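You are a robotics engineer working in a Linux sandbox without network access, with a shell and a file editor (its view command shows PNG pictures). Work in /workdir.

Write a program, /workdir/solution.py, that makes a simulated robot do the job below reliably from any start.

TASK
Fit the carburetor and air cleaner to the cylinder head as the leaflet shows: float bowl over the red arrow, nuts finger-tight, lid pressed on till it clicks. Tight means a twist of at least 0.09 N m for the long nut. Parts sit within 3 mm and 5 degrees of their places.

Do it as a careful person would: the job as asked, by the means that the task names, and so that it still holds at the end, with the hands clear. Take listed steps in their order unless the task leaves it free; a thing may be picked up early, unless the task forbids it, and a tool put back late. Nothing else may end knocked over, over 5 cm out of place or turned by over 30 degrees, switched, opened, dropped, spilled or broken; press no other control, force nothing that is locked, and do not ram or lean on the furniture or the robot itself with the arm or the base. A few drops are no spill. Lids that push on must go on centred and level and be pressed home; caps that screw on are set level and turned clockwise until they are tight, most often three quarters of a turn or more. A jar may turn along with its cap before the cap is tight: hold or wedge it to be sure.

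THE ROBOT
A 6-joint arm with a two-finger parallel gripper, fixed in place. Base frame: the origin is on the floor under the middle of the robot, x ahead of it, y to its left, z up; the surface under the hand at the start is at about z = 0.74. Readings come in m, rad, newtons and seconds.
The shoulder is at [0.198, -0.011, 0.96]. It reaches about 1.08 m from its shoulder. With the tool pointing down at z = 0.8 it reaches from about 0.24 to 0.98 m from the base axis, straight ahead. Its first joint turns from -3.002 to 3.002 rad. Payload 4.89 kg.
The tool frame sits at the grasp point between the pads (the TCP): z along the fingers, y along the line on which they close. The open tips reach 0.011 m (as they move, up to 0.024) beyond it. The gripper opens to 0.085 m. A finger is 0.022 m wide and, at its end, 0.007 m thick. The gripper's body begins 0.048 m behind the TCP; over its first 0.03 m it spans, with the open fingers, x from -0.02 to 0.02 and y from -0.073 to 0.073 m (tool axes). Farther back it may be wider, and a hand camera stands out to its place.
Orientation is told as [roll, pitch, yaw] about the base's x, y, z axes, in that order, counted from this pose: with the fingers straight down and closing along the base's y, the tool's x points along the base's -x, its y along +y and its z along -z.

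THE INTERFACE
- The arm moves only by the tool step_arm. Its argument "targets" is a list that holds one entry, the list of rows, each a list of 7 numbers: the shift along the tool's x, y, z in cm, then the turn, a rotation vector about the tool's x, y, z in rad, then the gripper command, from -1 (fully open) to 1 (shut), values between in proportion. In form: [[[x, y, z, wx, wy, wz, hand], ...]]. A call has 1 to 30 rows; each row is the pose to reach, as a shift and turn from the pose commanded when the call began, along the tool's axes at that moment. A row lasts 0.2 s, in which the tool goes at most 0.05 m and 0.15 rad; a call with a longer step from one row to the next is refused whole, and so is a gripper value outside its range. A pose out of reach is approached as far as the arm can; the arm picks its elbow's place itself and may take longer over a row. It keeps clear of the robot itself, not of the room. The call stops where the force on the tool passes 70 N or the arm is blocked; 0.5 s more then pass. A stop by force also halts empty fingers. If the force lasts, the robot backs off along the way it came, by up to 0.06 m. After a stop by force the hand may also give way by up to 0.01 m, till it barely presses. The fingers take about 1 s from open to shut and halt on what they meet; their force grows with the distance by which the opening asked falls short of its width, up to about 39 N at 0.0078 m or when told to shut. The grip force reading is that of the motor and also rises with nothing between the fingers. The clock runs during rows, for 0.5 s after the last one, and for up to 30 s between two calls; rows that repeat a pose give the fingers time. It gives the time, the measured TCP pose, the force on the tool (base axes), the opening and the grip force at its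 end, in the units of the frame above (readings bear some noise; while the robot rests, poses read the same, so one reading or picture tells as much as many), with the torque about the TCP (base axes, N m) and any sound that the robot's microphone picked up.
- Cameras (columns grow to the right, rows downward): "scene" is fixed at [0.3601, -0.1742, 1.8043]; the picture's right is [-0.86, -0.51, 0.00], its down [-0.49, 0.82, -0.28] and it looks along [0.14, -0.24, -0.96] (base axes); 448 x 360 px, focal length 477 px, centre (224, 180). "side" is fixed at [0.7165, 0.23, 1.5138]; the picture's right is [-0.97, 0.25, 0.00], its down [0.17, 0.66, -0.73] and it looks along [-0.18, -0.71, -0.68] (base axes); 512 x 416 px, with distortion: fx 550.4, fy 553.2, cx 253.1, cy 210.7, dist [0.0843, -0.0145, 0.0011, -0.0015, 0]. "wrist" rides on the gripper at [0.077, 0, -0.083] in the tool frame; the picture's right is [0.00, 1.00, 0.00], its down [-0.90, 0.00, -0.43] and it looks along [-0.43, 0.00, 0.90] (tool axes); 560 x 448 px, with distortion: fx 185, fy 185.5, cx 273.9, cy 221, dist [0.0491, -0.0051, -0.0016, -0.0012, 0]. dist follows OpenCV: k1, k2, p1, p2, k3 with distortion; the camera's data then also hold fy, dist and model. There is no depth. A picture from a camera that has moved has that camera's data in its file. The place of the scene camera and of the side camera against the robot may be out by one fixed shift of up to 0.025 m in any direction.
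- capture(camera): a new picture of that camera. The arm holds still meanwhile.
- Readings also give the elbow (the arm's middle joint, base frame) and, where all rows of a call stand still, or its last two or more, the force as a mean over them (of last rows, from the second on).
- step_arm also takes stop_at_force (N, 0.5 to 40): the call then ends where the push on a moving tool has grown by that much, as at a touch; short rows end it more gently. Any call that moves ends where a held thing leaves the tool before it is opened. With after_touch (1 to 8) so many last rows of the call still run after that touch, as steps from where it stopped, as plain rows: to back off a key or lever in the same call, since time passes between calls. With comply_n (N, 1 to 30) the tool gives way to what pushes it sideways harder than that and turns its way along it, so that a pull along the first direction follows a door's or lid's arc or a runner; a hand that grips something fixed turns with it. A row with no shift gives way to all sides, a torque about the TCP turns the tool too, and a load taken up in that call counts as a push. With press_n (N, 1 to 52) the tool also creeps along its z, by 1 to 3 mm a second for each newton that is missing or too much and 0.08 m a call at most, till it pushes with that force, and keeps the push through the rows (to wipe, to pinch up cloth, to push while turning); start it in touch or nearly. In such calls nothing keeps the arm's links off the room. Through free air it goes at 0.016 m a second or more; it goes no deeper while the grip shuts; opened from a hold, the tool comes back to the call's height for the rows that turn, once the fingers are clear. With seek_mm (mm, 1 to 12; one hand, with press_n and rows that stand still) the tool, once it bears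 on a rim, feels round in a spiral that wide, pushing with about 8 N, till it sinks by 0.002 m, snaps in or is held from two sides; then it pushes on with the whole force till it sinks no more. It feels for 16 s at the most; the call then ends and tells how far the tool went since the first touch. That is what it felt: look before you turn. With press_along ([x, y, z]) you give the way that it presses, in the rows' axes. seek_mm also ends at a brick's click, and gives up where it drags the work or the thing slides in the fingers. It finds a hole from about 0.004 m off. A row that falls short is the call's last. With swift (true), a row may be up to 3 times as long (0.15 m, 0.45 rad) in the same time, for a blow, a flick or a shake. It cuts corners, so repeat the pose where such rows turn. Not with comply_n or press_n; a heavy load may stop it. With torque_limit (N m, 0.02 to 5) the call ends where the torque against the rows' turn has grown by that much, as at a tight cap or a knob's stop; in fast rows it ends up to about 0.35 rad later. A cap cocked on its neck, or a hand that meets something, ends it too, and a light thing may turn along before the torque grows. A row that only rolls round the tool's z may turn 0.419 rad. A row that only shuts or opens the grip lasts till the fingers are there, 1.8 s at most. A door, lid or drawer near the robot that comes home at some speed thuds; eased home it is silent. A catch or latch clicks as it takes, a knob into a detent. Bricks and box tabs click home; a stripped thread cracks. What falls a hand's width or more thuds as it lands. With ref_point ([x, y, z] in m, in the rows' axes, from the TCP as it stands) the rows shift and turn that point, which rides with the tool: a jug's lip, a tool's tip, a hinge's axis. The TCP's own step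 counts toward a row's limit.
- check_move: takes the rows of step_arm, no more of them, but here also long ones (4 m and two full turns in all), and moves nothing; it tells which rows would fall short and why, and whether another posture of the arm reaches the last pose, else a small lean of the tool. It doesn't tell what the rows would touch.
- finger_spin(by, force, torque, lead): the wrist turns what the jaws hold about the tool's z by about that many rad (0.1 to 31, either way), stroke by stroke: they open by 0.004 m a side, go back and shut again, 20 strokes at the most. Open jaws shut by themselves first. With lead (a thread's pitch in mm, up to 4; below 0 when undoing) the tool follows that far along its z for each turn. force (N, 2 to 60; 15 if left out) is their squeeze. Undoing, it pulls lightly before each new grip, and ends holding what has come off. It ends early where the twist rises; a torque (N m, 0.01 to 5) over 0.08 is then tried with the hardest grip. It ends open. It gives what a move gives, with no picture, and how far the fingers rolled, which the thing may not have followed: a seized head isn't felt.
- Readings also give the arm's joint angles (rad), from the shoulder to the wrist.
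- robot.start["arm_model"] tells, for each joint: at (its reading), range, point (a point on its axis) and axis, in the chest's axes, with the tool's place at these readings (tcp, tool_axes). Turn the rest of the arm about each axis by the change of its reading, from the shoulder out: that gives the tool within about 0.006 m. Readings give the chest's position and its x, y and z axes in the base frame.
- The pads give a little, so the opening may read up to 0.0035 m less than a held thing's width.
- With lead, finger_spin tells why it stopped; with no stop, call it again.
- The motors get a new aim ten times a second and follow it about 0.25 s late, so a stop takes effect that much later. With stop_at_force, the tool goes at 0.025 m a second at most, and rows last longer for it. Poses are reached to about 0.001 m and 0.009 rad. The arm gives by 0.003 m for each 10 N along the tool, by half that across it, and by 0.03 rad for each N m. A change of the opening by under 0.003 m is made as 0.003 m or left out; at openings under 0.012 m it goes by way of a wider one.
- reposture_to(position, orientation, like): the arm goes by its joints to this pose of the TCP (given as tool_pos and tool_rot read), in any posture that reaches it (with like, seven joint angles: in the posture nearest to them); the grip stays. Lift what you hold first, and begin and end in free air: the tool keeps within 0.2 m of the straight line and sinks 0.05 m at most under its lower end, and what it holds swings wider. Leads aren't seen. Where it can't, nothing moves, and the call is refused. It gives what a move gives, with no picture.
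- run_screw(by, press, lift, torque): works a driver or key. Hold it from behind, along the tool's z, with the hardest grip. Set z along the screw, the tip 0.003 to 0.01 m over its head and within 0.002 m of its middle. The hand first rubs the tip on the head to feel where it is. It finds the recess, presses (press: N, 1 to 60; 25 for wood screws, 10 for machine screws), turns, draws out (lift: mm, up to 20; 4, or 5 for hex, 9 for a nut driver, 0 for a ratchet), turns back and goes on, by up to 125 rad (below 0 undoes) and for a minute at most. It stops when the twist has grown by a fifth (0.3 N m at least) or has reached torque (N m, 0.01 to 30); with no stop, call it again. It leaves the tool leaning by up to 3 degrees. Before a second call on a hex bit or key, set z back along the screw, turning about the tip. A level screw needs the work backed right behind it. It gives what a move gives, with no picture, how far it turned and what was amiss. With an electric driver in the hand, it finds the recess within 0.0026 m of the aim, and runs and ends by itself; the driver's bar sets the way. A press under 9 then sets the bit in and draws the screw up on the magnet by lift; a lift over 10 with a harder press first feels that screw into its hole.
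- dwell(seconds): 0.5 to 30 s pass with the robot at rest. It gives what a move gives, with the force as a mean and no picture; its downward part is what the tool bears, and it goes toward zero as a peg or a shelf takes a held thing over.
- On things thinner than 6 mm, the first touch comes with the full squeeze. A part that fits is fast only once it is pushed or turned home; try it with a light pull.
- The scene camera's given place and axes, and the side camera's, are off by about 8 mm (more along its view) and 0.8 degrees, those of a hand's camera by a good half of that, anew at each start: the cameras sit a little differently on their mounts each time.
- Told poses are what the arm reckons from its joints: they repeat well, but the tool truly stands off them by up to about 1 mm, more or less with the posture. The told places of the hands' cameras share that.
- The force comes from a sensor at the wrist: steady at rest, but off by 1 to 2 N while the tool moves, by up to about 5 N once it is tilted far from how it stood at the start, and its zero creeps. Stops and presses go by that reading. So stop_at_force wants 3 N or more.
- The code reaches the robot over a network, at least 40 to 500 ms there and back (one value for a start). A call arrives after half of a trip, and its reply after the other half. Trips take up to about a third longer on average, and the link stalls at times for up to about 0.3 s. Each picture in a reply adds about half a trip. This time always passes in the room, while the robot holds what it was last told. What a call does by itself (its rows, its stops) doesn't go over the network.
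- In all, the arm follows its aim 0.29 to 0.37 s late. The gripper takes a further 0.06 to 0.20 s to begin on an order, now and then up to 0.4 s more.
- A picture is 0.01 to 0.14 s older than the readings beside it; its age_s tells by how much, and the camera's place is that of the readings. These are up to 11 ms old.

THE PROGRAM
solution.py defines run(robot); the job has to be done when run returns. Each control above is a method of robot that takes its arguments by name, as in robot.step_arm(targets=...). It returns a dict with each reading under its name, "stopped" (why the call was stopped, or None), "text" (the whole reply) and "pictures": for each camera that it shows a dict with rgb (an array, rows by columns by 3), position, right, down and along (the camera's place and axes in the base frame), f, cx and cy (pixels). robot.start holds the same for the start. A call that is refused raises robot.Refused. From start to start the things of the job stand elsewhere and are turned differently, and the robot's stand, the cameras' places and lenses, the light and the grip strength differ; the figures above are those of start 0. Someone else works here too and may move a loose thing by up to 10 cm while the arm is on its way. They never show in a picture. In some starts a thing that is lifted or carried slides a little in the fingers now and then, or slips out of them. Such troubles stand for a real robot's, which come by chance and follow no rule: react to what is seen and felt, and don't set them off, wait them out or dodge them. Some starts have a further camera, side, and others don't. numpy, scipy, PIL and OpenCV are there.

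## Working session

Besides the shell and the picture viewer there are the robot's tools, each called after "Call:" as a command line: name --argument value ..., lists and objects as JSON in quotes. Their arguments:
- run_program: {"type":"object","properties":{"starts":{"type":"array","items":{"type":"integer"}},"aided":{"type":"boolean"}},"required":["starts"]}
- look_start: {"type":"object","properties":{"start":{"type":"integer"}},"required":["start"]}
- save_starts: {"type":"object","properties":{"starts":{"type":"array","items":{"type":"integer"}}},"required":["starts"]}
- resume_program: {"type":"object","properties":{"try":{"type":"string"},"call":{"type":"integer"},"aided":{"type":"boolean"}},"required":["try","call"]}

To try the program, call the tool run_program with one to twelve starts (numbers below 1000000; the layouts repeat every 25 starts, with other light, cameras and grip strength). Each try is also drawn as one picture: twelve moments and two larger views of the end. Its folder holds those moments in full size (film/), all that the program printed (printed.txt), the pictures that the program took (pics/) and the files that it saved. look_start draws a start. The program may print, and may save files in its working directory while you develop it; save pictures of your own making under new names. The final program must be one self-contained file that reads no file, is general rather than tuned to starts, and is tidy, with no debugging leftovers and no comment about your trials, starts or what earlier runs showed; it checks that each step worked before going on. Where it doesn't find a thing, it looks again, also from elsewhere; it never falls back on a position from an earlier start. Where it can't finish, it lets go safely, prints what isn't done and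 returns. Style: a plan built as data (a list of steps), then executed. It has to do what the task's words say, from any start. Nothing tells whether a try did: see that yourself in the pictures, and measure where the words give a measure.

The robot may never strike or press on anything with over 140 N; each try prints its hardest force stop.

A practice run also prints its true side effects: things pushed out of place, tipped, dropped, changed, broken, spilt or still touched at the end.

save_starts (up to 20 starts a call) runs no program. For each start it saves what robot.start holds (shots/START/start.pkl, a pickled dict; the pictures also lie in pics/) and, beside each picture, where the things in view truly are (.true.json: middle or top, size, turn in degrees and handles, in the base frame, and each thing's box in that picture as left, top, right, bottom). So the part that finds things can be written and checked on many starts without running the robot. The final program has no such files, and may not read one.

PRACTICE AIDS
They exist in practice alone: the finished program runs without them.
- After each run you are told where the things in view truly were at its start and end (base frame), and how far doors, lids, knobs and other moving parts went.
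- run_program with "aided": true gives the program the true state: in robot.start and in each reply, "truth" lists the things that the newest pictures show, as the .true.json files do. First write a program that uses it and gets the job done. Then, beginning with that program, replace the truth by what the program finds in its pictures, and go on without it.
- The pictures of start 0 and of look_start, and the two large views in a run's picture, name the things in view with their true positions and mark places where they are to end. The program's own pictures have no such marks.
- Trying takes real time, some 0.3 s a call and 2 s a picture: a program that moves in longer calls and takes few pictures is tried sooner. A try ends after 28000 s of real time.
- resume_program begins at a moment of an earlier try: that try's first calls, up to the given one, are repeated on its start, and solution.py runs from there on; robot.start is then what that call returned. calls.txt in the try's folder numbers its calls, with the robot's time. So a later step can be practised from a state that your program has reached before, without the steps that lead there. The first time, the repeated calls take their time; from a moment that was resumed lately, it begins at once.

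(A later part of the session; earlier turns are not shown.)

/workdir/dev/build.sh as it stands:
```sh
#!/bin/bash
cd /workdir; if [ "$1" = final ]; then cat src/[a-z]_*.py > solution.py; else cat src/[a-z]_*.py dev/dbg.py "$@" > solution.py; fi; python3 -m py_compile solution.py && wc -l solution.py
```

```bash
cd /workdir && cat src/g_job.py | head -420
```

```text
# ---------------------------------------------------------------- the plan

@dataclass(eq=False)
class Step:
    model: Model
    seat: float                 # mm over the bench: where its underside comes to rest when set on
    entry: float                # mm: where its underside meets the studs or the lip that guide it
    x: float = 0.0              # mm along the studs
    on_base: bool = False       # guided by the air cleaner base, not by the studs
    finish: str = ""            # what is done once it is set on


PLAN = [
    Step(PORT_GASKET, PORT_Z, STUD_TIP_Z),
    Step(INSULATOR, 65.5, STUD_TIP_Z),
    Step(CARB_GASKET, 79.5, STUD_TIP_Z),
    Step(CARBURETOR, 81, STUD_TIP_Z),
    Step(SPACER, 133, STUD_TIP_Z),
    Step(BASE, 137, STUD_TIP_Z),
    Step(NUT, 147, STUD_TIP_Z, x=-STUD_X, finish="tighten"),
    Step(NUT, 147, STUD_TIP_Z, x=STUD_X, finish="tighten"),
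    Step(FILTER, 141, 149, on_base=True),
    Step(FOAM, 169, 174, on_base=True),
    Step(LID, 142.5, 149, on_base=True, finish="press"),
]
BASE_STEP = PLAN[5]
FLOOR_Z = 141                   # mm: the floor of the base, on which the nuts and the lid end
HOVER = 0.045
LIKE = 0.3                      # a likeness above this shows a thing that is expected there
NUT_TORQUE = 0.16
TRIES = 14
NUT_STANDS = [(0.09, -1.5, 0.4), (0.09, 1.5, 0.4), (0.09, 0, 0.4)]        # views: distance, swing, slant
FALLEN_STANDS = [(0.14, -1.3, 0.4), (0.14, 1.3, 0.4), (0.14, 0, 0)]
SWEEPS = [(radius, z, np.arange(-0.54, 0.55, 0.18), swing)                # rows of views over the whole bench
          for radius, z, swing in ((0.68, 1.0, 0.0), (0.48, 0.98, 0.0), (0.62, 1.04, 1.2))]
FEELING = 0.9 * MM * np.array([(x, y, 0) for x, y in ((0, 0), (0, 0), (1, 0), (-1, 0), (0, 1), (0, -1), (1, 1), (-1, -1),
                                                      (1, -1), (-1, 1), (2, 0), (-2, 0), (0, 2), (0, -2))])
SLIDES = [Pose.flat(MM * np.array([x, 0, z]), 0) for x, z in product((0, -3, 3, -6, 6, -9, 9), (0, 3, 6, 9))]
SWINGS = [Pose(slide.p, turn(swing)) for slide in SLIDES[::2]
          for swing in np.outer((-0.15, 0.15, -0.3, 0.3), Y).tolist() + [Z * -0.1, Z * 0.1]]
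MISFITS = [Pose(MM * np.array([x, y, z]), turn([roll, pitch, 0])) for x, y, z, roll, pitch in
           [(x, y, 0, 0, 0) for x, y in product((0, -5, 5, -10, 10), (0, -5, 5))]
           + [(0, 0, 4, roll, pitch) for roll, pitch in ((0.16, 0), (-0.16, 0), (0, 0.07), (0, -0.07))]
           + [(0, 0, z, 0, 0) for z in (4, 8, 12, 16)]]
NUT_MISFITS = [NUT_LYING @ Pose.flat(UP * z * MM, yaw) @ end @ NUT_LYING.inverse()
               for z, yaw, end in product((0, 3, 6), (0, -0.35, 0.35), (ORIGIN, NUT_ON_HEAD))]


@dataclass
class Hold:
    """A part in the fingers."""
    step: Step
    grasp: Grasp
    pads: Pose                  # in the tool frame: where the pads met the part; it goes along if the part slides
    part: Pose                  # in the frame `pads`
    outline: Edges              # in the frame `pads`: what the hand camera saw of the part when it was gripped

    @property
    def pose(self):
        return self.pads @ self.part


# ---------------------------------------------------------------- the job

class Job:
    def __init__(self, robot):
        self.hand = Hand(robot)
        scene = robot.start["pictures"]["scene"]
        along = np.array(scene["along"])
        self.middle = scene["position"] + along * (BENCH_Z - scene["position"][2]) / along[2]
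        self.z = BENCH_Z
        self.bench = None       # its colour
        self.head = None
        self.base = None        # the air cleaner base's pose under the nuts
        self.fixed = []         # blocks of what stays in place
        self.leaflet = []       # those of them that are the leaflet
        self.places = {}        # step: where its part was last seen
        self.stands = {}        # step: its part's place on the gasket stand
        self.fallen = set()     # steps whose parts may not lie right side up
        self.done = []
        self.hold = None
        self.tried = []         # tool poses at which the fingers did not get their part
        self.overview = []      # the first pictures of the bench
        self.first_blocks = []  # the job's things as they stand in these
        self.area = None        # the outline of the bench's part that the job's things stood on

    # ---- moving

    def blocks(self, without=None):
        return self.fixed + [piece.at(pose) for step, pose in self.places.items() if step is not without
                             for piece in step.model.bulk]

    def room(self, tool, opening, blocks, rise=HOVER, approach=UP):
        """The least clearance on the way down to this pose; none if it is out of reach."""
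        if not (reachable(tool) and reachable(tool.shifted(approach * rise))):
            return 0.0
        least = np.inf
        for shift in np.outer((0, 0.025, 0.05, 0.075, 0.1), approach):
            if least > 0:
                least = min(least, clearance(tool.shifted(shift), opening, blocks, self.z + 0.006))
        return least

    def travel(self, goal, opening=None):
        hand = self.hand
        step = self.hold and self.hold.step
        blocks, points = self.blocks(step), self.hold.pose(step.model.points) if step else None
        widest = max(hand.opening, opening or 0)
        stops = route(hand.pose, goal, lambda tool: clearance(tool, widest, blocks, self.z, points))
        for stop in stops:
            if not hand.pose.near(stop, 0.002, 0.02):
                hand.move(stop, 0.03 if step else 0.045)
            hand.asked = opening or hand.asked

    def among_parts(self, point, margin=0.0):
        """Whether the point is over that part of the bench where nothing but the job's things stood."""
        return cv2.pointPolygonTest(self.area, tuple(map(float, point[:2])), True) > -margin

    def view(self, point, distance, swing=0.0, slant=0.0):
        blocks = self.blocks()
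        for tool in viewpoints(point, distance, swing, slant):
            if (reachable(tool, 0.805) and clearance(tool, FULL_OPENING, blocks, self.z) > 0.012
                    and lowest(finger_balls(FULL_OPENING), tool) > self.z + (0.016 if self.among_parts(tool.p) else 0.055)):
                with suppress(NoWay):
                    self.travel(tool, FULL_OPENING)
                    return self.hand.look()
        raise Trouble("there is no place to look from")

    # ---- looking

    def sweep(self, radius, z, offsets, swing=0.0):
        """Pictures from a row of places across the bench."""
        ahead, views = bearing(self.middle), []
        for offset in offsets:
            tool = Pose(heading(ahead) * radius + heading(ahead + np.pi / 2) * offset + UP * z, tool_axes(ahead + swing))
            if reachable(tool, 0.805) and clearance(tool, FULL_OPENING, self.blocks(), self.z) > 0.012:
                with suppress(NoWay):
                    self.travel(tool, FULL_OPENING)
                    views.append(self.hand.look())
        return views

    def whole_bench(self):
        return Sheet(self.middle + heading(bearing(self.middle)) * 0.04, 0.42, 0.7, 0.002, bearing(self.middle))

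    def survey(self):
        """Calibrates the hand camera, and finds the head, the leaflet and the parts."""
        hand, ahead = self.hand, bearing(self.middle)
        radius = np.clip(np.hypot(*self.middle[:2]), 0.6, 0.72)
        views = self.sweep(radius, 1.04, (-0.36, -0.18, 0, 0.18, 0.36))
        focus = heading(ahead) * (radius - 0.1) + UP * BENCH_Z
        for swing, lean, height in ((1.45, 0, 0.3), (0, -0.5, 0.34), (-1.45, 0, 0.3), (0, 0.3, 0.3)):
            axes = tool_axes(ahead + swing, lean)
            sight = axes @ [-np.sin(0.3), 0, np.cos(0.3)]
            place = focus + sight * height / sight[2] - axes @ CAMERA_IN_TOOL
            self.travel(Pose(at_height(place, max(place[2], 0.97)), axes))
            views.append(hand.look())
        hand.fix, self.z = calibrate(views[1:4] + views[5:], focus + heading(ahead) * 0.1)
        for view in views:
            view.correct(hand.fix)
        self.overview, self.bench = views, bench_colour(views[:5], self.middle, self.z)
        sheet, level = self.whole_bench(), ORIGIN.shifted(UP * self.z)
        head = spot(HEAD, [level], views, sheet, self.bench, LYING)
        if head.like < LIKE / 2:
            others = self.sweep(radius - 0.15, 1.04, (0.4, 0.13, -0.13, -0.4), 0.8)
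            head = spot(HEAD, [level], others, sheet, self.bench, LYING)
        if head.like < LIKE / 2:
            raise Trouble("the cylinder head was not found")
        self.head, self.fixed = head.pose, [piece.at(head.pose) for piece in HEAD.bulk]
        for score, pose in search(LEAFLET, level, views, sheet, self.bench, ())[:2]:
            if score > 0.4 and pose.R[:, 1] @ heading(ahead) > 0:
                self.leaflet += [piece.at(pose) for piece in LEAFLET.bulk]
        self.fixed += self.leaflet
        for step in sorted(PLAN, key=lambda step: step.model is NUT):
            for guess in self.locate(step, views)[:1]:
                self.places[step] = guess
        self.stands = {step: pose for step, pose in self.places.items() if pose.p[2] > self.z + 0.008}
        self.fixed += [STAND.at(pose) for pose in self.stands.values()]
        self.first_blocks = self.blocks()
        self.area = cv2.convexHull(np.float32([pose.p[:2] for pose in (self.head, *self.places.values())]))
        close = [self.view(self.head(UP * STUD_TIP_Z * MM), 0.14, swing) for swing in (-1.4, 1.4, 0)]
        head = sighting(HEAD, self.head, close, self.bench, LYING)
        if head.like < LIKE:
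            raise Trouble("the cylinder head could not be measured")
        self.head = head.pose

    def sight(self, step, views, sheet, heights=(), props=(0.4,), slanted=()):
        """The best sighting of the step's part on the sheet: on the bench, its stand, or things of these heights."""
        model = step.model
        if step in self.fallen:
            lies = [lie.shifted(UP * self.z) for lie in model.lies(props)]
            lies += [lie.shifted(UP * z) for lie in model.lies(props[1::2]) for z in heights if abs(lie.R[2, 2]) > 0.87]
            slack, avoid = LOOSE, self.leaflet + self.fixed[1:4]       # it may lie on the head's plate, not in its body
        else:
            lies, slack, avoid = [ORIGIN.shifted(UP * self.z)], LYING, self.fixed[:len(HEAD.bulk)]
        lies += [ORIGIN.shifted(UP * (self.z + model.rest))] * bool(model.rest)
        return spot(model, lies, views, sheet, self.bench, slack, self.blocks(step) if model is NUT else avoid, slanted)

    def locate(self, step, views):
        """Where on the bench the step's part may be, as well as pictures from afar can tell, the likeliest first."""
        if step.model is NUT:
            taken = self.blocks(step)
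            return [Pose.flat(at_height(speck, self.z), 0)
                    for speck in bright_specks(views, self.whole_bench(), self.z + 0.009)
                    if np.hypot(*(speck - SHOULDER)[:2]) < 1.05 and np.linalg.norm(speck - self.head.p) < 0.68
                    and all(piece.distance(speck) > 0.008 for piece in taken)][:4]
        seen = self.sight(step, views, self.whole_bench())
        return [seen.pose] if seen.like > LIKE / 2 else []

    def look_at(self, step):
        """Looks closely at a part that should lie right side up where it was seen, and notes its pose."""
        model, middle = step.model, at_height(self.places[step](step.model.centre), self.z)
        stands = NUT_STANDS if model is NUT else [(0.15, 1.3)] * (not model.symmetric) + [(0.15, 0)]
        seen = self.sight(step, [self.view(middle, *stand) for stand in stands], Sheet(middle, 0.09, 0.09, 0.001))
        if seen.like > model.like:
            self.places[step] = seen.pose
        return seen.like > model.like

    def supports(self, step, point, radius):
        """The heights of what the step's part may have come to lie on, within this radius of a point."""
        tops = [piece.points()[:, 2].max() for piece in self.blocks(step)
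                if piece.half[:2].min() > 0.012 and piece.distance(at_height(point, piece.pose.p[2])) < radius]
        if np.hypot(*(point - self.head.p)[:2]) < 0.04:         # it may hang on the studs
            tops += [self.seat(step, z).p[2] for z in np.arange(STUD_TIP_Z, step.seat, -13)]
        return {round(z / 0.003) * 0.003 for z in tops if z < self.z + 0.2}

    def look_round(self, step, guess):
        """Looks for the step's part round this pose, however it may lie.  Gives its likeness and its pose."""
        model, small = step.model, step.model is NUT
        self.places[step] = guess
        middle, pitch = guess(model.centre), 0.001 if small else 0.002
        over_head = np.hypot(*(middle - self.head.p)[:2]) < 0.04
        point = at_height(middle, self.seat(step).p[2] if over_head else self.z)
        wide = [self.view(point, 0.17 if small else 0.23, swing) for swing in (-1.3, 1.3, 0)]
        seen = self.sight(step, wide, Sheet(middle, 0.17, 0.17, pitch), self.supports(step, middle, 0.1))
        if seen.like < 0.6 * model.like:
            return 0.0, guess
        self.places[step], middle = seen.pose, seen.pose(model.centre)
        close = [self.view(middle, *stand) for stand in (NUT_STANDS if small else FALLEN_STANDS)]
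        views, slanted = (close, []) if small else (wide + close[2:], close[:2])
        heights = self.supports(step, middle, 0.02)
        seen = self.sight(step, views, Sheet(middle, 0.08, 0.08, pitch), heights, (0.22, 0.45, 0.7), slanted)
        pose = seen.pose
        if (abs(pose.R[2, 0]) < 0.25) if small else (pose.tilt < 0.08):
            z = min({self.z, self.z + model.rest, *heights}, key=lambda z: abs(z - pose(model.corners)[:, 2].min()))
            level = Pose.flat(at_height(pose(model.centre), z), pose.yaw) @ model.resting(np.eye(3))
            pose = fit(model.edges, level, views, LYING if z == self.z else RAISED)[0]
        return seen.like, pose

    def find(self, step):
        """Looks where the part was last seen, then round about, then all over the bench."""
        with suppress(Trouble):
            if step in self.places and step not in self.fallen and self.look_at(step):
                return
        self.fallen.add(step)
        like, pose = 0.0, self.places.get(step)
        guesses, sure = [pose] * bool(pose), step.model.like + 0.14
        for sweep in (None, *SWEEPS):
            for guess in self.locate(step, self.sweep(*sweep)) if sweep else guesses:
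                with suppress(Trouble):
                    if like < sure:
                        like, pose = max((like, pose), self.look_round(step, guess), key=lambda entry: entry[0])
            if like > (step.model.like if sweep else sure):
                self.places[step] = pose
                return
        raise Lost("it was not found")

    def measure_hold(self):
        """Looks whether the part has slid in the fingers, and gives its pose in the tool frame."""
        hold, hand = self.hold, self.hand
        views = [hand.look()]
        before = hand.pose @ hold.pads
        pads, share = fit(hold.outline, before, views, SLIDING, before.R)
        if share < 0.6:
            pads, share = best_fit(hold.outline, before, SLIDES, views, SLIDING, 0.2, before.R)
        if share < 0.45:
            swung = best_fit(hold.outline, before, SWINGS, views, SWINGING, 0.0, before.R)
            pads, share = swung if swung[1] > share + 0.15 else (pads, share)
        if share < 0.3 or not hand.gripping:
            raise Trouble("it is not seen in the fingers")
        hold.pads = hand.pose.inverse() @ pads
        return hold.pose

    # ---- choosing

    def seat(self, step, z=None):
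        frame = Pose.flat(at_height(self.base.p, self.head.p[2]), self.base.yaw) if step.on_base else self.head
        return frame @ Pose.flat(MM * np.array([step.x, 0, z or step.seat]), 0)

    def goals(self, step):
        """The poses in which the part is in its place."""
        if step.model is NUT:
            return [self.seat(step) @ Pose.flat((0, 0, 0), yaw) @ NUT_LYING.inverse() for yaw in np.arange(24) * np.pi / 12]
        return [self.seat(step), self.seat(step) @ HALF_TURN][:1 + step.model.symmetric]

    def release_pose(self, step, goal, held):
        """As low as the hand can bring the part, before its fingers meet the stack or its palm the studs."""
        tool = goal @ held.inverse()
        stack = self.head.p[2] + MM * (FLOOR_Z if step.finish else step.seat)
        return tool.shifted(UP * max(0, stack + 0.0007 - lowest(finger_balls(self.hand.opening), tool),
                                     self.head.p[2] + MM * (STUD_TIP_Z - 30) - tool.p[2]))

    def room_to_set(self, step, goal, held, opening, blocks):
        tool = self.release_pose(step, goal, held)
        rise = (goal @ held.inverse()).p[2] + MM * (self.clear_height(step) - step.seat) - tool.p[2]
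        return self.room(tool.shifted(UP * 0.002), opening, blocks, rise)

    def best_goal(self, step, held, opening):
        """The cost and the pose of the best way to set on a part that is held like this, or None."""
        blocks, found = self.blocks(step), []
        for goal in self.goals(step):
            tool = self.release_pose(step, goal, held)
            if (lean_of(tool) < (1.3 if step.model is NUT else 0.56)
                    and self.room_to_set(step, goal, held, opening, blocks) > 0.001):
                found.append((0.4 * lean_of(tool) ** 2 + strain(tool), goal))
        return min(found, key=lambda entry: entry[0], default=None)

    def clear_height(self, step):
        """In mm: the height at which the part's underside passes over all that is on the head."""
        tops = [self.places[other](other.model.points)[:, 2].max() for other in self.done]
        return max([STUD_TIP_Z] + [(top - self.head.p[2]) / MM for top in tops]) + 12

    def choose(self, step, pose, options, must_fit=False):
        """The best of these grasps on the part at this pose: one that can set it on, else one that can move it."""
        blocks, best = self.blocks(step), (np.inf, None)
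        for grasp in options:
            if grasp.cost > best[0]:
                break
            tool = pose @ grasp.tool
            room = self.room(tool, grasp.opening, blocks, HOVER, pose.R @ grasp.approach) if grasp.fits or not must_fit else 0
            if room > (0.012 if must_fit else 0.001):
                goal = grasp.fits and self.best_goal(step, grasp.tool.inverse(), grasp.opening)
                if goal or not must_fit:
                    cost = (grasp.cost + (goal[0] if goal else 2.0) + strain(tool) + 150 * max(0, 0.005 - room)
                            + sum(tool.near(other, 0.003, 0.05) for other in self.tried))
                    best = min(best, (cost, replace(grasp, fits=bool(goal), cost=cost)), key=lambda entry: entry[0])
        return best[1]

    def grasp_for(self, step, pose):
        """The best grasp on the step's part at this pose, or None."""
        floor = self.z + 0.0006
        for far in (False, True) if pose.tilt < 0.08 else ():
            grasp = self.choose(step, pose, grasps(step.model, floor - pose.p[2], far))
            if grasp:
                return grasp
        return self.choose(step, pose, rescues(step.model, pose, floor + 0.0006))

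    def bare_places(self, step, near, margin):
        """Points of the bench with room for the step's part, the nearest first."""
        blocks, points = self.blocks(step), Sheet(self.middle, 0.5, 0.5, 0.02)
        points = points.point(points.cells, self.z).reshape(-1, 3)
        size = np.linalg.norm(step.model.points[:, :2], axis=1).max() + margin
        for point in points[np.argsort(np.linalg.norm(points - near, axis=1))]:
            if (0.4 < np.hypot(*(point - SHOULDER)[:2]) < 0.84 and self.among_parts(point, 0.03)
                    and all(piece.distance(point) > size for piece in blocks)):
                disc = Sheet(point, size, size, 0.008)
                disc = disc.point(disc.cells, self.z).reshape(-1, 3)
                unknown = np.all([piece.distance(disc) > 0.025 for piece in self.first_blocks], 0)
                colours = colours_at(disc[unknown], self.overview, self.bench) if unknown.any() else disc[:0]
                if np.sum(np.any(np.abs(colours) > (0.55, 0.16, 0.16), 1)) < 0.03 * len(disc):
                    yield point

    def free_place(self, step, held):
        """A pose in which the held part can be set down, and from which it can be taken well."""
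        model, here, blocks = step.model, self.hand.pose @ held, self.blocks(step)
        stands = [stand @ end for stand in self.stands.values() for end in (ORIGIN, HALF_TURN)
                  if model.rest and all(piece.distance(stand(UP * 0.001)) > 0.001 for piece in blocks)]
        rooms = [self.room(stand.shifted(UP * 0.003) @ held.inverse(), self.hold.grasp.opening, blocks) for stand in stands]
        if max(rooms, default=0) > 0:
            return stands[np.argmax(rooms)]
        options, turns = grasps(model, 0.0006, False), sorted(np.arange(-6, 6) * np.pi / 6, key=abs)
        for margin, dearest in ((0.02, 0.95 if model is NUT else 0.15), (0.005, np.inf), (-0.02, np.inf)):
            points = list(self.bare_places(step, here.p, margin))
            for stance, point, turned in product(list(stances(model, held, self.hold.grasp.width))[:3], points, turns):
                level = Pose.flat(point, here.yaw + turned)
                if (all(piece.distance(level(model.points)).min() > 0.01 for piece in blocks)
                        and self.room(level @ stance @ held.inverse(), self.hold.grasp.opening, blocks) > 0.004):
                    grasp = self.choose(step, level, options, must_fit=True)
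                    if grasp and grasp.cost < dearest:
                        return level @ stance
        raise Trouble("there is no free place to set it down")

    def way_out(self, step, top, opening):
        """A tool pose on the top of the step's part, and a motion along the bench that brings both into the open."""
        model, pose, blocks = step.model, self.places[step], self.blocks(step)
        points, options = pose(model.points) + UP * 0.004, grasps(model, 0.0006, False)
        tools = [tool for tool in fingertips_on(top + UP * 0.003, opening) if self.room(tool, opening, blocks) > 0.001]

        def gaps(motion):
            return np.array([piece.distance(motion(points)).min() for piece in blocks])

        least = np.minimum(gaps(ORIGIN), 0.005) - 0.002
        goals = [point for point in self.bare_places(step, top, 0.025) if 0.025 < np.hypot(*(point - top)[:2]) < 0.2]
        for point, turned in product(goals, (0, 0.8, -0.8, 1.5)):
            motions = [Pose.flat(top + share * at_height(point - top, 0), share * turned) @ Pose.flat(-top, 0)
                       for share in np.linspace(0.1, 1, 10)]
            if all((gaps(motion) > least).all() for motion in motions):
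                if self.choose(step, Pose.flat(point, pose.yaw + turned), options):
                    for tool in tools:
                        if all(reachable(motion @ tool) and clearance(motion @ tool, opening, blocks, self.z) > 0.001
                               for motion in motions):
                            return tool, motions[-1]
        raise Lost("it cannot be reached")

    # ---- handling

    def still_there(self, step, distance, angle):
        """Looks at the part from where the hand is, and tells whether it lies as it was noted."""
        before = self.places[step]
        seen = sighting(step.model, before, [self.hand.look()], self.bench, LYING if before.tilt < 0.08 else TUMBLED)
        if seen.like > LIKE:
            self.places[step] = seen.pose
        return seen.like > LIKE / 2 and seen.pose.near(before, distance, angle)

    def drag(self, step):
        """Draws a part that cannot be gripped where it lies into the open, with the fingertips on its top."""
        hand, model, pose = self.hand, step.model, self.places[step]
        opening, top = 0.004 if model is NUT else 0.02, at_height(pose(model.centre), pose(model.corners)[:, 2].max())
        tool, motion = self.way_out(step, top, opening)
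        self.travel(tool.shifted(UP * 0.015), opening)
        self.fallen.add(step)
        self.tried.clear()
```

```bash
cd /workdir && sed -n 420,680p src/g_job.py
```

```text
        self.tried.clear()
        if not hand.move(tool, 0.003, touch=4):
            hand.creep(tool.shifted(UP * (self.z - top[2] - 0.005)))
        hand.follow([hand.aim.shifted(-UP * 0.002)] * 3)
        hand.move(motion @ hand.aim, 0.005, touch=15)
        self.places[step] = motion @ pose
        hand.rise(HOVER)

    def take(self, step, grasp):
        hand, model = self.hand, step.model
        approach = self.places[step].R @ grasp.approach
        self.travel((self.places[step] @ grasp.tool).shifted(approach * HOVER), grasp.opening)
        if not self.still_there(step, 0.006, 0.15):
            raise Trouble("it is no longer where it was seen")
        tool = self.places[step] @ grasp.tool
        self.tried.append(tool)
        touched = hand.move(tool.shifted(approach * 0.006), 0.004, touch=5) or hand.creep(tool)
        if (touched and not hand.pose.near(tool, 0.0025, 0.05)) or not self.still_there(step, 0.003, 0.1):
            hand.move(tool.shifted(approach * HOVER), 0.012)
            raise Trouble("it is no longer where it was seen")
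        if grasp.skims:
            hand.creep(tool.shifted(-UP * 0.005))
            hand.follow([hand.aim.shifted(-UP * 0.002)] * 3)
        hand.grip(grasp.width - model.squeeze)
        if not hand.gripping:
            hand.grip(grasp.opening)
            raise Trouble("the fingers missed it")
        self.tried.clear()
        if step in self.stands and step not in self.fallen:
            self.stands[step] = self.places[step]
        view, pads = hand.look(), Pose.flat(UP * (tip_reach(hand.opening) - 0.004), 0)
        held = grasp.tool.inverse().shifted(hand.pose.inverse()(self.places[step](grasp.tool.p)) * [1, 0, 1])
        edges = model.edges.narrowed(hand.opening / grasp.width) if model.soft else model.edges
        outline = traced(edges, hand.pose @ held, view, hand.pose @ pads)
        self.hold, hand.carrying = Hold(step, grasp, pads, pads.inverse() @ held, outline), True
        self.lift(HOVER)
        if grasp.fits:
            self.measure_hold()

    def lift(self, least):
        """Raises the held part; from the head, till it is clear of the studs."""
        step = self.hold.step
        points = (self.head.inverse() @ self.hand.pose @ self.hold.pose)(step.model.points)
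        on_head = np.hypot(*points[:, :2].T).min() < 0.035
        self.hand.rise(max(least, on_head * (MM * self.clear_height(step) - points[:, 2].min())))

    def let_go(self):
        hand, hold = self.hand, self.hold
        self.places[hold.step] = hand.pose @ hold.pose
        self.hold, hand.carrying = None, False
        hand.grip(hold.grasp.width + 0.011)

    def set_down(self, step):
        """Puts the held part on a free place of the bench, as upright as the hand can."""
        hand, hold = self.hand, self.hold
        place = self.free_place(step, hold.pose)
        tool = place @ hold.pose.inverse()
        self.travel(tool.shifted(UP * HOVER))
        if not hand.move(tool.shifted(UP * 0.005), 0.003, touch=4):
            hand.creep(tool.shifted(-UP * 0.001), touch=3)
        self.let_go()
        if place.tilt > 0.01:
            self.fallen.add(step)
            self.places[step] = Pose.flat(at_height(place(step.model.centre), self.z), place.yaw)
            hand.move(hand.aim.shifted(0.01 * UP - 0.025 * tool.R[:, 2]), 0.008)
        hand.rise(HOVER)

    def set_on(self, step):
        """Brings the held part over its place, feels it onto its guides, lowers it and lets go."""
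        hand = self.hand
        choice = self.best_goal(step, self.hold.pose, self.hold.grasp.opening)
        if choice is None:
            raise Trouble("it sits badly in the fingers")
        goal, clear = choice[1], self.clear_height(step)
        self.travel(self.tool_at(step, goal, clear))
        goal = self.feel_past(step, goal, step.entry, clear, FEELING)
        if step.seat < SHOULDER_Z - 6:
            goal = self.feel_past(step, goal, SHOULDER_Z, SHOULDER_Z + 4, 0.7 * FEELING)
        self.lower(step, goal)
        self.let_go()
        hand.rise(max(0.03, self.head.p[2] + MM * (clear + 30) - hand.pose.p[2]))

    def tool_at(self, step, goal, z):
        """The tool's pose that has the held part over its goal, with the underside at height z (mm)."""
        return goal.shifted(UP * MM * (z - step.seat)) @ self.hold.pose.inverse()

    def feel_past(self, step, goal, z, retreat, offsets):
        """Feels the held part down past an edge at height z (mm).  Gives the goal, as far aside as that took."""
        hand = self.hand
        for attempt, aside in enumerate(offsets @ self.head.R.T):
            shifted = goal.shifted(aside)
            if attempt:
                hand.move(Pose(at_height(hand.aim.p, self.tool_at(step, goal, retreat).p[2]), hand.aim.R), 0.005)
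            if attempt or z == step.entry:
                if self.room_to_set(step, goal, self.measure_hold(), self.hold.grasp.opening, self.blocks(step)) < -0.002:
                    raise Trouble("it sits badly in the fingers")
            above = self.tool_at(step, shifted, min(z + 7, retreat))
            hand.move(above.shifted(UP * max(0, hand.aim.p[2] - above.p[2])), touch=8)
            touched = hand.move(above, 0.002, touch=4) or hand.creep(self.tool_at(step, shifted, z - 5))
            if not touched or hand.pose.p[2] < self.tool_at(step, goal, z - 3.5).p[2]:
                return shifted
        raise Trouble("it does not go on")

    def lower(self, step, goal):
        """Slides the held part down its guides, and eases it sideways where it catches."""
        hand = self.hand
        for aside in 0.7 * FEELING @ self.head.R.T:
            end = self.release_pose(step, goal.shifted(aside), self.hold.pose)
            height = hand.aim.p[2] - end.p[2]
            hand.move(end.shifted(UP * height), 0.002, touch=8)
            if height < 0.006 or not hand.move(end.shifted(UP * 0.004), 0.002, touch=5):
                hand.creep(end)
            held = self.measure_hold() if step.on_base else self.hold.pose      # a long part tips on the lip unfelt
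            if hand.pose.p[2] < self.release_pose(step, goal, held).p[2] + 0.002:
                return
            hand.rise(0.003)

    def on_stack(self, step):
        """Whether the step's part was last seen, or let go, over its place."""
        if step not in self.places:
            return False
        offset = self.places[step](step.model.centre) - self.seat(step).p
        return np.hypot(*offset[:2]) < 0.03 and offset[2] > -0.02

    def seated(self, step, z):
        """Looks whether the part is in its place with its underside at height z (mm), and notes its pose."""
        model, released = step.model, self.places[step]
        expected = min(self.goals(step), key=lambda goal: goal.gap_to(released)[1]).shifted(UP * MM * (z - step.seat))
        self.places[step] = expected
        edges = model.edges.above(12) if model is FILTER else model.edges       # the lip of the base hides the filter's foot
        offsets, upright = (NUT_MISFITS, NUT_LYING) if model is NUT else (MISFITS, ORIGIN)
        offsets = offsets + [expected.inverse() @ released] + list(() if model is NUT else model.alikes)
        top, found = at_height(expected.p, expected(model.points)[:, 2].max()), None
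        for swings in ((-0.9, 0.9), (1.5, 0, -1.5)):
            views = [self.view(top, 0.15, swing, 0.4) for swing in swings]
            pose, share = best_fit(edges, expected, offsets, views, STACKED, 0.06)
            if share * np.sqrt(colour_match(model, pose, views, self.bench)) < LIKE:
                continue
            self.places[step] = found = pose
            error = (expected @ upright).inverse() @ pose @ upright
            straight = error.tilt < 0.15 if model is NUT else error.tilt < 0.05 and abs(error.yaw) < 0.07
            if straight and np.hypot(*error.p[:2]) < 0.002 and abs(error.p[2]) < 0.0022:
                if model is NUT:
                    self.base = fit(BASE.edges, self.base or self.seat(BASE_STEP), views, LEVEL)[0]
                return True
        self.places[step] = found or Pose.flat(at_height(expected.p, self.z), 0)
        self.fallen.add(step)
        return False

    def tighten(self, step):
        hand = self.hand
        nut = self.places[step] @ NUT_LYING
        ahead = bearing(nut.p - SHOULDER)
        tool = Pose(self.seat(step)(UP * (0.008 + tip_reach(0.012))), tool_axes(ahead + wrap(nut.yaw - ahead, np.pi / 3)))
        self.travel(tool.shifted(UP * 0.025), 0.024)
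        hand.move(tool.shifted(UP * 0.008), 0.004, touch=5)
        hand.creep(tool)
        for _ in range(6):
            hand.order("finger_spin", by=31, torque=NUT_TORQUE, lead=1.0)
            hand.asked = hand.opening
            if "twist" in hand.reply["text"]:
                break
        else:
            raise Trouble("it does not get tight")
        hand.grip(0.024)
        hand.rise(0.035)

    def press(self, step):
        hand = self.hand
        top = self.places[step](UP * step.model.points[:, 2].max())
        tool = Pose(top + UP * tip_reach(0.03), tool_axes(self.head.yaw + np.pi / 2))
        self.travel(tool.shifted(UP * 0.02), 0.03)
        hand.move(tool.shifted(-UP * 0.008), 0.001, touch=4)
        for force in (20, 35, 50, 52):
            hand.follow([hand.aim] * 10, press_n=force)
            if "heard" in hand.reply["text"]:
                break
        else:
            hand.rise(0.04)
            raise Trouble("it does not click")
        hand.rise(0.04)

    def recover(self, step, trouble):
        """Gets the hand empty and clear after a trouble."""
        print(f"{step.model.name}: {trouble}")
        hand = self.hand
        for _ in range(3):
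            with suppress(Trouble):
                if self.hold:
                    self.fallen.add(step)
                    hand.grip(hand.asked)
                if self.hold and hand.gripping:
                    self.lift(0.015)
                    self.set_down(step)
        with suppress(Trouble):
            if self.hold and hand.gripping:
                hand.move(Pose(at_height(hand.aim.p, self.z), hand.aim.R), 0.002, touch=4)
        if self.hold:
            self.let_go()
            if not self.on_stack(step):
                self.places[step] = Pose.flat(at_height(self.places[step](step.model.centre), self.z), 0)
        with suppress(Trouble):
            hand.rise(0.03)

    def finish(self, step):
        """Tightens or presses a part that is set on.  Tells whether it then is home."""
        for _ in range(3):
            try:
                getattr(self, step.finish)(step)
                if self.seated(step, FLOOR_Z):
                    return True
            except Trouble as trouble:
                self.recover(step, trouble)
            if not self.on_stack(step):
                return False
        raise Lost("it does not go home")

    def advance(self, step):
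        """Takes the step's part and sets it on; or, where that cannot be done at once, brings it to a better place."""
        if not self.on_stack(step):
            self.find(step)
        grasp = self.grasp_for(step, self.places[step])
        if grasp is None or len(self.tried) > 2:
            self.drag(step)
        else:
            self.take(step, grasp)
            (self.set_on if grasp.fits else self.set_down)(step)

    def carry_out(self, step):
        """Works on a step till its part is seen in its place."""
        losses = 0
        for _ in range(TRIES):
            try:
                if not (self.on_stack(step) and self.seated(step, step.seat)):
                    self.advance(step)
                elif not step.finish or self.finish(step):
                    return
            except Trouble as trouble:
                self.recover(step, trouble)
                losses += isinstance(trouble, Lost)
            if losses > 1:
                break
        raise Trouble(f"the {step.model.name} could not be fitted")

    def run(self):
        self.survey()
        for step in PLAN:
            self.carry_out(step)
            self.done.append(step)
            print(f"{step.model.name}: fitted")


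def run(robot):
    job = Job(robot)
    try:
        job.run()
    except Trouble as trouble:
        print(f"Stopped: {trouble}.  Not done: {', '.join(step.model.name for step in PLAN if step not in job.done)}.")
```

```bash
cd /workdir && cat src/a_head.py src/e_arm.py src/f_plan.py
```

```text
"""Fits the carburetor and air cleaner to the cylinder head, in the order of the leaflet.

The hand camera is calibrated on the grain of the bench.  Edge models of the parts are then
found in its pictures.  PLAN lists the steps; each one looks at its part just before taking it,
measures it in the fingers, fits it, and checks the result.

Lengths are in metres, except in the part models, which are drawn in millimetres.  The frame of
a part has its origin in the middle of its underside, x along the two studs and the red arrow
toward -y.
"""
from contextlib import suppress
from dataclasses import dataclass, replace
from functools import cache
from itertools import product

import cv2
import numpy as np
from scipy.optimize import least_squares
from scipy.spatial.transform import Rotation

MM = 0.001
BENCH_Z = 0.74
UP = np.array([0.0, 0.0, 1.0])
DOWN_AXES = np.diag([-1.0, 1.0, -1.0])      # the tool's axes at orientation [0, 0, 0]
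CAMERA_IN_TOOL = np.array([0.0768, 0.0, -0.083])


class Trouble(Exception):
    """A move or a check did not work."""


class NoWay(Trouble):
    """A move was not begun, for want of room."""


class Lost(Trouble):
    """Trying again in the same way is not likely to help."""


# ---------------------------------------------------------------- geometry

def turn(vector):
    return Rotation.from_rotvec(vector).as_matrix()


def turn_z(angle):
    return turn(UP * angle)


def turn_of(matrix):
    return Rotation.from_matrix(matrix).as_rotvec()


def heading(angle):
    return np.array([np.cos(angle), np.sin(angle), 0.0])


def bearing(vector):
    return float(np.arctan2(vector[1], vector[0]))


def wrap(angle, period=2 * np.pi):
    return (angle + period / 2) % period - period / 2


def unit(vectors):
    return vectors / np.maximum(np.linalg.norm(vectors, axis=-1, keepdims=True), 1e-12)


def at_height(point, z):
    return np.array([point[0], point[1], z])


def tool_axes(yaw, lean=0.0):
    """Fingers down, then leaned so that they point along the heading `yaw`, away from the camera."""
    return turn_z(yaw) @ turn([0.0, -lean, 0.0]) @ DOWN_AXES


@dataclass
class Pose:
    p: np.ndarray
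    R: np.ndarray

    @staticmethod
    def flat(point, yaw):
        return Pose(np.array(point, float), turn_z(yaw))

    def __call__(self, points):
        return np.asarray(points) @ self.R.T + self.p

    def __matmul__(self, other):
        return Pose(self(other.p), self.R @ other.R)

    def inverse(self):
        return Pose(-self.R.T @ self.p, self.R.T)

    def shifted(self, by):
        return Pose(self.p + by, self.R)

    def gap_to(self, other):
        """The distance and the angle between two poses."""
        return np.linalg.norm(other.p - self.p), np.linalg.norm(turn_of(self.R.T @ other.R))

    def near(self, other, distance, angle):
        return bool(np.all(np.array(self.gap_to(other)) < (distance, angle)))

    @property
    def yaw(self):
        return bearing(self.R[:, 0])

    @property
    def tilt(self):
        return float(np.arccos(np.clip(self.R[2, 2], -1, 1)))


ORIGIN = Pose.flat((0, 0, 0), 0)
HALF_TURN = Pose.flat((0, 0, 0), np.pi)


def lean_of(tool):
    return float(np.arccos(np.clip(-tool.R[2, 2], -1, 1)))


def tip_reach(opening):
    """How far the fingertips stand out beyond the TCP."""
    return float(np.interp(opening, [0.015, 0.03, 0.045, 0.06, 0.072, 0.085],
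                           [0.0243, 0.0237, 0.0221, 0.0191, 0.0159, 0.0113]))


# ---------------------------------------------------------------- the arm

SHOULDER = np.array([0.06, 0.0, 0.96])
UPPER_ARM, FOREARM = 0.425, 0.392
FULL_OPENING = 0.085


def posture(tool):
    """The arm at a tool pose: its first joint's angle, its last joint's, and the corners of its wrist from the hand up."""
    wrist = tool.p - 0.242 * tool.R[:, 2]
    swing = bearing(wrist - SHOULDER) - np.arcsin(0.134 / max(np.hypot(*(wrist - SHOULDER)[:2]), 0.135))
    beside = heading(swing + np.pi / 2)
    ahead = unit(np.cross(tool.R[:, 2], beside))
    roll = np.arctan2(np.cross(-ahead, tool.R[:, 0]) @ tool.R[:, 2], -ahead @ tool.R[:, 0])
    return swing, roll, (wrist, wrist - 0.1 * ahead, wrist - 0.1 * ahead - 0.127 * beside)


def arm_balls(tool):
    """Balls (x, y, z, radius) that fill the wrist and the forearm."""
    swing, _, (wrist, corner, forearm_end) = posture(tool)
    span = np.linalg.norm(forearm_end - SHOULDER)
    bend = np.arccos(np.clip((FOREARM ** 2 + span ** 2 - UPPER_ARM ** 2) / (2 * FOREARM * span), -1, 1))
    elbow = forearm_end + turn(heading(swing + np.pi / 2) * bend) @ unit(SHOULDER - forearm_end) * FOREARM
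    joints = np.column_stack([[wrist, (wrist + corner) / 2, corner, (corner + forearm_end) / 2, forearm_end],
                              [0.058, 0.048, 0.058, 0.048, 0.058]])
    return np.vstack([joints, np.linspace([*forearm_end, 0.043], [*elbow, 0.072], 17)])


def reachable(tool, span=0.815):
    swing, roll, (wrist, _, forearm_end) = posture(tool)
    return (np.hypot(*(wrist - SHOULDER)[:2]) > 0.21 and 0.24 < np.linalg.norm(forearm_end - SHOULDER) < span
            and abs(swing) < 1.82 and abs(roll) < 2.98)


def strain(tool):
    """A cost for postures near the limits of the arm."""
    _, roll, (_, _, forearm_end) = posture(tool)
    span = np.linalg.norm(forearm_end - SHOULDER)
    return 0.02 * abs(roll) + float(np.interp(span, [0.24, 0.42, 0.78, 0.808, 0.815], [0.36, 0, 0, 0.06, 0.5]))


def lean_and_twist(tool):
    """Splits the tool's orientation into a turn about the vertical and a lean that follows it."""
    lean = unit(np.cross(-UP, tool.R[:, 2])) * lean_of(tool)
    return lean, bearing((turn(-lean) @ tool.R @ DOWN_AXES)[:, 0])


def way(start, goal, pace):
    """Poses along the straight line, turning the way round that the last joint allows."""
    (lean_a, twist_a), (lean_b, twist_b) = lean_and_twist(start), lean_and_twist(goal)
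    (swing_a, roll_a, _), (swing_b, roll_b, _) = posture(start), posture(goal)
    twist = (swing_b - swing_a) - (roll_b - roll_a)
    twist += wrap(twist_b - twist_a - twist)
    angle = abs(twist) + np.linalg.norm(lean_b - lean_a)
    count = int(max(np.linalg.norm(goal.p - start.p) / pace, angle / 0.14) + 0.999) or 1
    return [Pose(start.p + share * (goal.p - start.p),
                 turn(lean_a + share * (lean_b - lean_a)) @ turn_z(twist_a + share * twist) @ DOWN_AXES)
            for share in np.arange(1, count + 1) / count]


def nearest_between(start, goal, point):
    """The pose on the straight way that is nearest to the point."""
    step = start.inverse() @ goal
    share = np.clip(start.inverse()(point) @ step.p / max(step.p @ step.p, 1e-12), 0, 1)
    return start @ Pose(share * step.p, turn(share * turn_of(step.R)))


class Hand:
    """The robot's controls, in terms of poses in the base frame as the hand camera's data tell it."""

    def __init__(self, robot):
        self.robot = robot
        self.fix = np.zeros(6)
        self.asked = FULL_OPENING
        self.carrying = False
        self.offsets = [np.zeros(3)]        # from the tool's readings to the camera's data
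        self.note(robot.start)
        self.mount = Pose(CAMERA_IN_TOOL, self.pose.R.T @ told_place(robot.start["pictures"]["wrist"]).R)

    def note(self, reply):
        self.reply = reply
        axes = Rotation.from_euler("xyz", reply["tool_rot"]).as_matrix() @ DOWN_AXES
        self.aim = self.pose = Pose(reply["tool_pos"] + np.median(self.offsets[-9:], 0), axes)
        self.force = np.array(reply["contact_force"])
        self.opening = reply["grip_width"]
        self.gripping = reply["finger_force"] > 1.5

    def order(self, control, **arguments):
        try:
            self.note(getattr(self.robot, control)(**arguments))
        except self.robot.Refused as refusal:
            raise Trouble(f"the robot refused a move ({refusal})")

    def follow(self, poses, **options):
        """Runs rows on a straight way.  They count from the pose last commanded, which is followed up as `aim`."""
        start = self.aim
        steps = [start.inverse() @ pose for pose in poses]
        rows = [[*map(float, 100 * step.p), *map(float, turn_of(step.R)), float(1 - 2 * self.asked / FULL_OPENING)]
                for step in steps]
        self.order("step_arm", targets=[rows], **options)
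        aim = nearest_between(start, poses[-1], self.pose.p) if self.reply["stopped"] else poses[-1]
        if aim.near(self.pose, 0.003, 0.03):
            error = aim.inverse() @ self.pose
            far = not start.near(aim, 0.02, 0.05)       # in short moves the wrist stays where it is, within its play
            self.aim = aim @ Pose(error.p / 4, turn(far * turn_of(error.R) / 3))

    def move(self, goal, pace=0.045, touch=None):
        """Goes straight to the goal, by `pace` in each row.  Tells whether a touch stopped it."""
        options = {"stop_at_force": touch} if touch else {}
        for _ in range(len(way(self.aim, goal, pace)) // 20 + 3):
            poses = way(self.aim, goal, pace)[:20]
            self.follow(poses + poses[-1:] * (3 if pace > 0.003 else 0), **options)
            why = self.reply["stopped"] or ""
            if "left the tool" in why:
                if self.carrying:
                    raise Trouble("it slipped in the fingers")
            elif why and touch:
                return True
            elif why:
                raise Trouble("the arm met something")
            elif self.pose.near(goal, 0.003, 0.03):
                return False
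        raise Trouble("the arm fell short of a pose")

    def creep(self, goal, touch=4):
        """Nears the goal in short steps, so that a touch stays light.  Tells whether there was one."""
        back, force = self.aim.p - goal.p, self.force
        return any(self.move(goal.shifted(unit(back) * left), 0.0011, touch) or (self.force - force) @ unit(back) > 2.2
                   for left in [*np.arange(np.linalg.norm(back) - 0.002, 0.001, -0.002), 0.0])

    def rise(self, by):
        self.move(self.aim.shifted(UP * by), 0.012)

    def grip(self, opening):
        self.asked = float(np.clip(opening, 0, FULL_OPENING))
        self.follow([self.aim] * 7)

    def look(self):
        picture = self.robot.capture(camera="wrist")["pictures"]["wrist"]
        self.pose = told_place(picture) @ self.mount.inverse()
        self.offsets.append(self.pose.p - self.reply["tool_pos"])
        return View(picture, self.fix, self.pose, self.opening)


# ---------------------------------------------------------------- room to move

def finger_balls(opening):
    """Balls (x, y, z, radius) that fill the fingers, in the tool frame."""
    gap, tip = opening / 2 / MM, tip_reach(opening) / MM
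    return MM * np.array([(x, side * (gap + radius), tip - back, radius) for side in (-1, 1)
                          for back, radius in ((3.5, 3.7), (11, 4.2), (20, 5), (31, 7))
                          for x in (radius - 11, 0, 11 - radius)])


def body_balls(opening):
    gap, tip = opening / 2 / MM, tip_reach(opening) / MM
    knuckles = [(x, side * y, z, radius) for side in (-1, 1) for x in (-7, 7)
                for y, z, radius in ((gap + 11, tip - 46, 12), (gap / 2 + 30, -42, 13), (58, -62, 14), (20, -62, 14))]
    trunk = [(0, 0, z, 40) for z in (-92, -130, -170, -205)]
    return MM * np.array(knuckles + trunk + [(82, 0, -94, 21), (55, 0, -110, 20)])


def lowest(balls, tool):
    return (tool(balls[:, :3])[:, 2] - balls[:, 3]).min()


def clearance(tool, opening, blocks, floor, held=None):
    """The least distance of arm, hand and held points from the blocks; of all but the fingers from the floor."""
    arm, body, fingers = arm_balls(tool), body_balls(opening), finger_balls(opening)
    carried = np.zeros((0, 3)) if held is None else tool(held)
    centres = np.vstack([arm[:, :3], tool(body[:, :3]), tool(fingers[:, :3]), carried])
    radii = np.concatenate([arm[:, 3], body[:, 3], fingers[:, 3], np.zeros(len(carried))])
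    over_floor = (centres[:, 2] - radii - floor)[:len(arm) + len(body)].min()
    return min([over_floor] + [(piece.distance(centres) - radii).min() for piece in blocks])


def route(start, goal, room):
    """Waypoints up, across and down: the shortest such way that reach and `room(pose)` allow."""
    def raised(pose, z, pull):
        return Pose(at_height(pose.p, max(z, pose.p[2])) - heading(bearing(pose.p - SHOULDER)) * pull, pose.R)

    def stops(z, pull_out, pull_in):
        return [start, raised(start, z, pull_out), raised(goal, z, pull_in), goal]

    def spare(a, b):
        """The least room on a leg, beyond a margin that shrinks toward the ends of the route."""
        return min(room(pose) - min(0.025, 0.2 * pose.gap_to(start)[0], 0.2 * pose.gap_to(goal)[0])
                   if reachable(pose) or pose.near(start, 0.01, 0.1) else -1.0 for pose in way(a, b, 0.02))

    way_out = cache(lambda z, pull: spare(start, raised(start, z, pull)))
    way_in = cache(lambda z, pull: spare(raised(goal, z, pull), goal))
    heights, pulls = [0.0] * start.near(goal, 0.05, 0.5) + [0.86, 0.89, 0.92, 0.97, 1.02, 1.08], (0, 0.04, 0.1, 0.2)
    options = sorted(product(heights, pulls, pulls),
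                     key=lambda option: np.linalg.norm(np.diff([stop.p for stop in stops(*option)], axis=0), axis=1).sum())
    best, best_room = None, -0.008
    for z, pull_out, pull_in in options:
        if best_room <= 0 and min(way_out(z, pull_out), way_in(z, pull_in)) > best_room:
            _, out, back, _ = stops(z, pull_out, pull_in)
            least = min(way_out(z, pull_out), way_in(z, pull_in), spare(out, back))
            if least > best_room:
                best, best_room = [out, back, goal], least
    if best is None:
        raise NoWay("there is no clear way for the arm")
    return best


@dataclass
class Grasp:
    tool: Pose                  # in the part's frame
    width: float
    fits: bool
    cost: float
    opening: float
    approach: np.ndarray        # in the part's frame: the side from which the hand comes
    skims: bool = False         # from there the hand feels its way down till the fingertips bear


def grasps(model, floor, far):
    """All ways to hold a part that keep the fingers above `floor`, the plainest first.

    The hand may lean about the line on which it closes; for a far part, that line may slope as well.
    """
    leans, slopes = (np.arange(-60, 61, 2.5), np.arange(-25, 26, 2.5)) if far else (np.arange(-60, 61, 7.5), [0])
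    found = []
    for pinch, side, lean, slope in product(model.pinches, (-1, 1), np.radians(leans), np.radians(slopes)):
        deepest = MM * pinch.floor if pinch.skims else max(MM * pinch.floor, floor)
        if deepest > MM * (pinch.floor + 2) or lean > np.radians(pinch.steepest) or (slope and pinch.skims):
            continue
        yaw = np.radians(pinch.across) + side * np.pi / 2
        axes = turn(heading(yaw) * slope) @ tool_axes(yaw, lean)
        width = MM * pinch.width / np.cos(slope)
        touch = MM * np.array(pinch.touch) - UP * width / 2 * abs(np.sin(slope))
        cover = min(MM * pinch.touch[2] - deepest, 0.006 if slope else 1)
        if slope and touch[2] - cover - (width / 2 + 0.012) * abs(np.sin(slope)) < floor:
            continue
        sine, cosine = abs(np.sin(lean)), np.cos(lean)
        inward = min(0.011, cover / (2 * sine + 1e-9))
        on_pad = [np.sign(lean) * (0.011 - inward), 0, tip_reach(width) - (cover - inward * sine) / cosine]
        tool = Pose(touch - axes @ on_pad + UP * 0.0025 * pinch.skims, axes)
        cost = pinch.cost + lean ** 2 + 0.1 * (lean > 0) + 3 * abs(slope) + 0.5 * bool(slope)
        found += [Grasp(tool, width, pinch.fits and not slope, cost + extra, width + gap, UP, pinch.skims)
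                  for gap, extra in ((0.014, 0), (0.008, 0.05), (0.005, 0.3))]
    return sorted(found, key=lambda grasp: grasp.cost)


def stances(model, held, width):
    """Ways to stand a held part on the bench that leave room for the hand, the most upright first."""
    lean = lean_of(held.inverse())
    for tilt in np.arange(max(0, lean - 1.3), lean + 0.01, 0.12):
        stance = model.resting(turn(unit(np.cross(UP, held.R[2])) * tilt))
        stance = stance.shifted(UP * max(0, 0.0005 - lowest(finger_balls(width + 0.011), stance @ held.inverse())))
        if lowest(body_balls(width + 0.011), stance @ held.inverse()) > 0.012:
            yield stance


def rescues(model, pose, floor):
    """All ways to pick up a part however it lies, first those by which it can be set down most upright."""
    found = []
    for (axis, width, middle), side, lean in product(model.handles, (-1, 1), np.radians(np.arange(-64, 65, 8))):
        across, width = side * pose.R @ axis, MM * width
        yaw, slope = bearing(across) - np.pi / 2, np.arcsin(np.clip(across[2], -1, 1))
        roll = turn(heading(yaw) * slope)
        axes = pose.R.T @ roll @ tool_axes(yaw, lean)
        for (depth, aside), gap in product(product((0.012, 0.008, 0.005, 0.002), (0, -0.007, 0.007)), (0.016, 0.008)):
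            tool = Pose(MM * np.array(middle) - axes @ [aside, 0, tip_reach(width) - depth], axes)
            fingers, body = finger_balls(width + 0.004), body_balls(width + gap)
            if (lowest(finger_balls(width + gap), pose @ tool) > floor and lowest(body, pose @ tool) > floor + 0.006
                    and all((solid.distance(tool(balls[:, :3])) > balls[:, 3] - 0.001).all()
                            for solid in model.edges.solids for balls in (fingers, body))):
                tilt = next((stance.tilt for stance in stances(model, tool.inverse(), width)), np.pi)
                cost = (1.5 * tilt + 0.3 * lean ** 2 + 0.8 * abs(slope) + 30 * (0.012 - depth) + 20 * (0.016 - gap)
                        + 10 * abs(aside) + 4 * np.linalg.norm(MM * np.array(middle) - model.centre))
                found.append(Grasp(tool, width, False, cost, width + gap, roll[:, 2] @ pose.R))
    return sorted(found, key=lambda grasp: grasp.cost)


def fingertips_on(point, opening):
    """Tool poses that have the lowest edge of the fingertips on this point, the most upright first."""
    for lean, yaw in product((0, -0.3, -0.6, -0.9), np.arange(12) * np.pi / 6):
        axes = tool_axes(bearing(point - SHOULDER) + yaw, lean)
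        yield Pose(point - axes @ [0.011 * np.sign(lean), 0, tip_reach(opening)], axes)


def viewpoints(point, distance, swing, slant):
    """Tool poses from which the hand camera has the point in clear view, the nearest to the wish first."""
    sight = turn(Y * -np.interp(distance, [0.09, 0.13], [0, 0.25])) @ Z
    leans = sorted((0, 0.2, 0.4, 0.6), key=lambda lean: abs(lean - slant))
    for farther, lean, share in product((0, 0.05, 0.1, 0.18), leans, (1, 0.7, 0.4, 0)):
        axes = tool_axes(bearing(point - SHOULDER) + share * swing, lean)
        yield Pose(point - axes @ (CAMERA_IN_TOOL + (distance + farther) * sight), axes)
```

```bash
cd /workdir && dev/build.sh && cp -r src src_v4
```

```text
1912 solution.py
```

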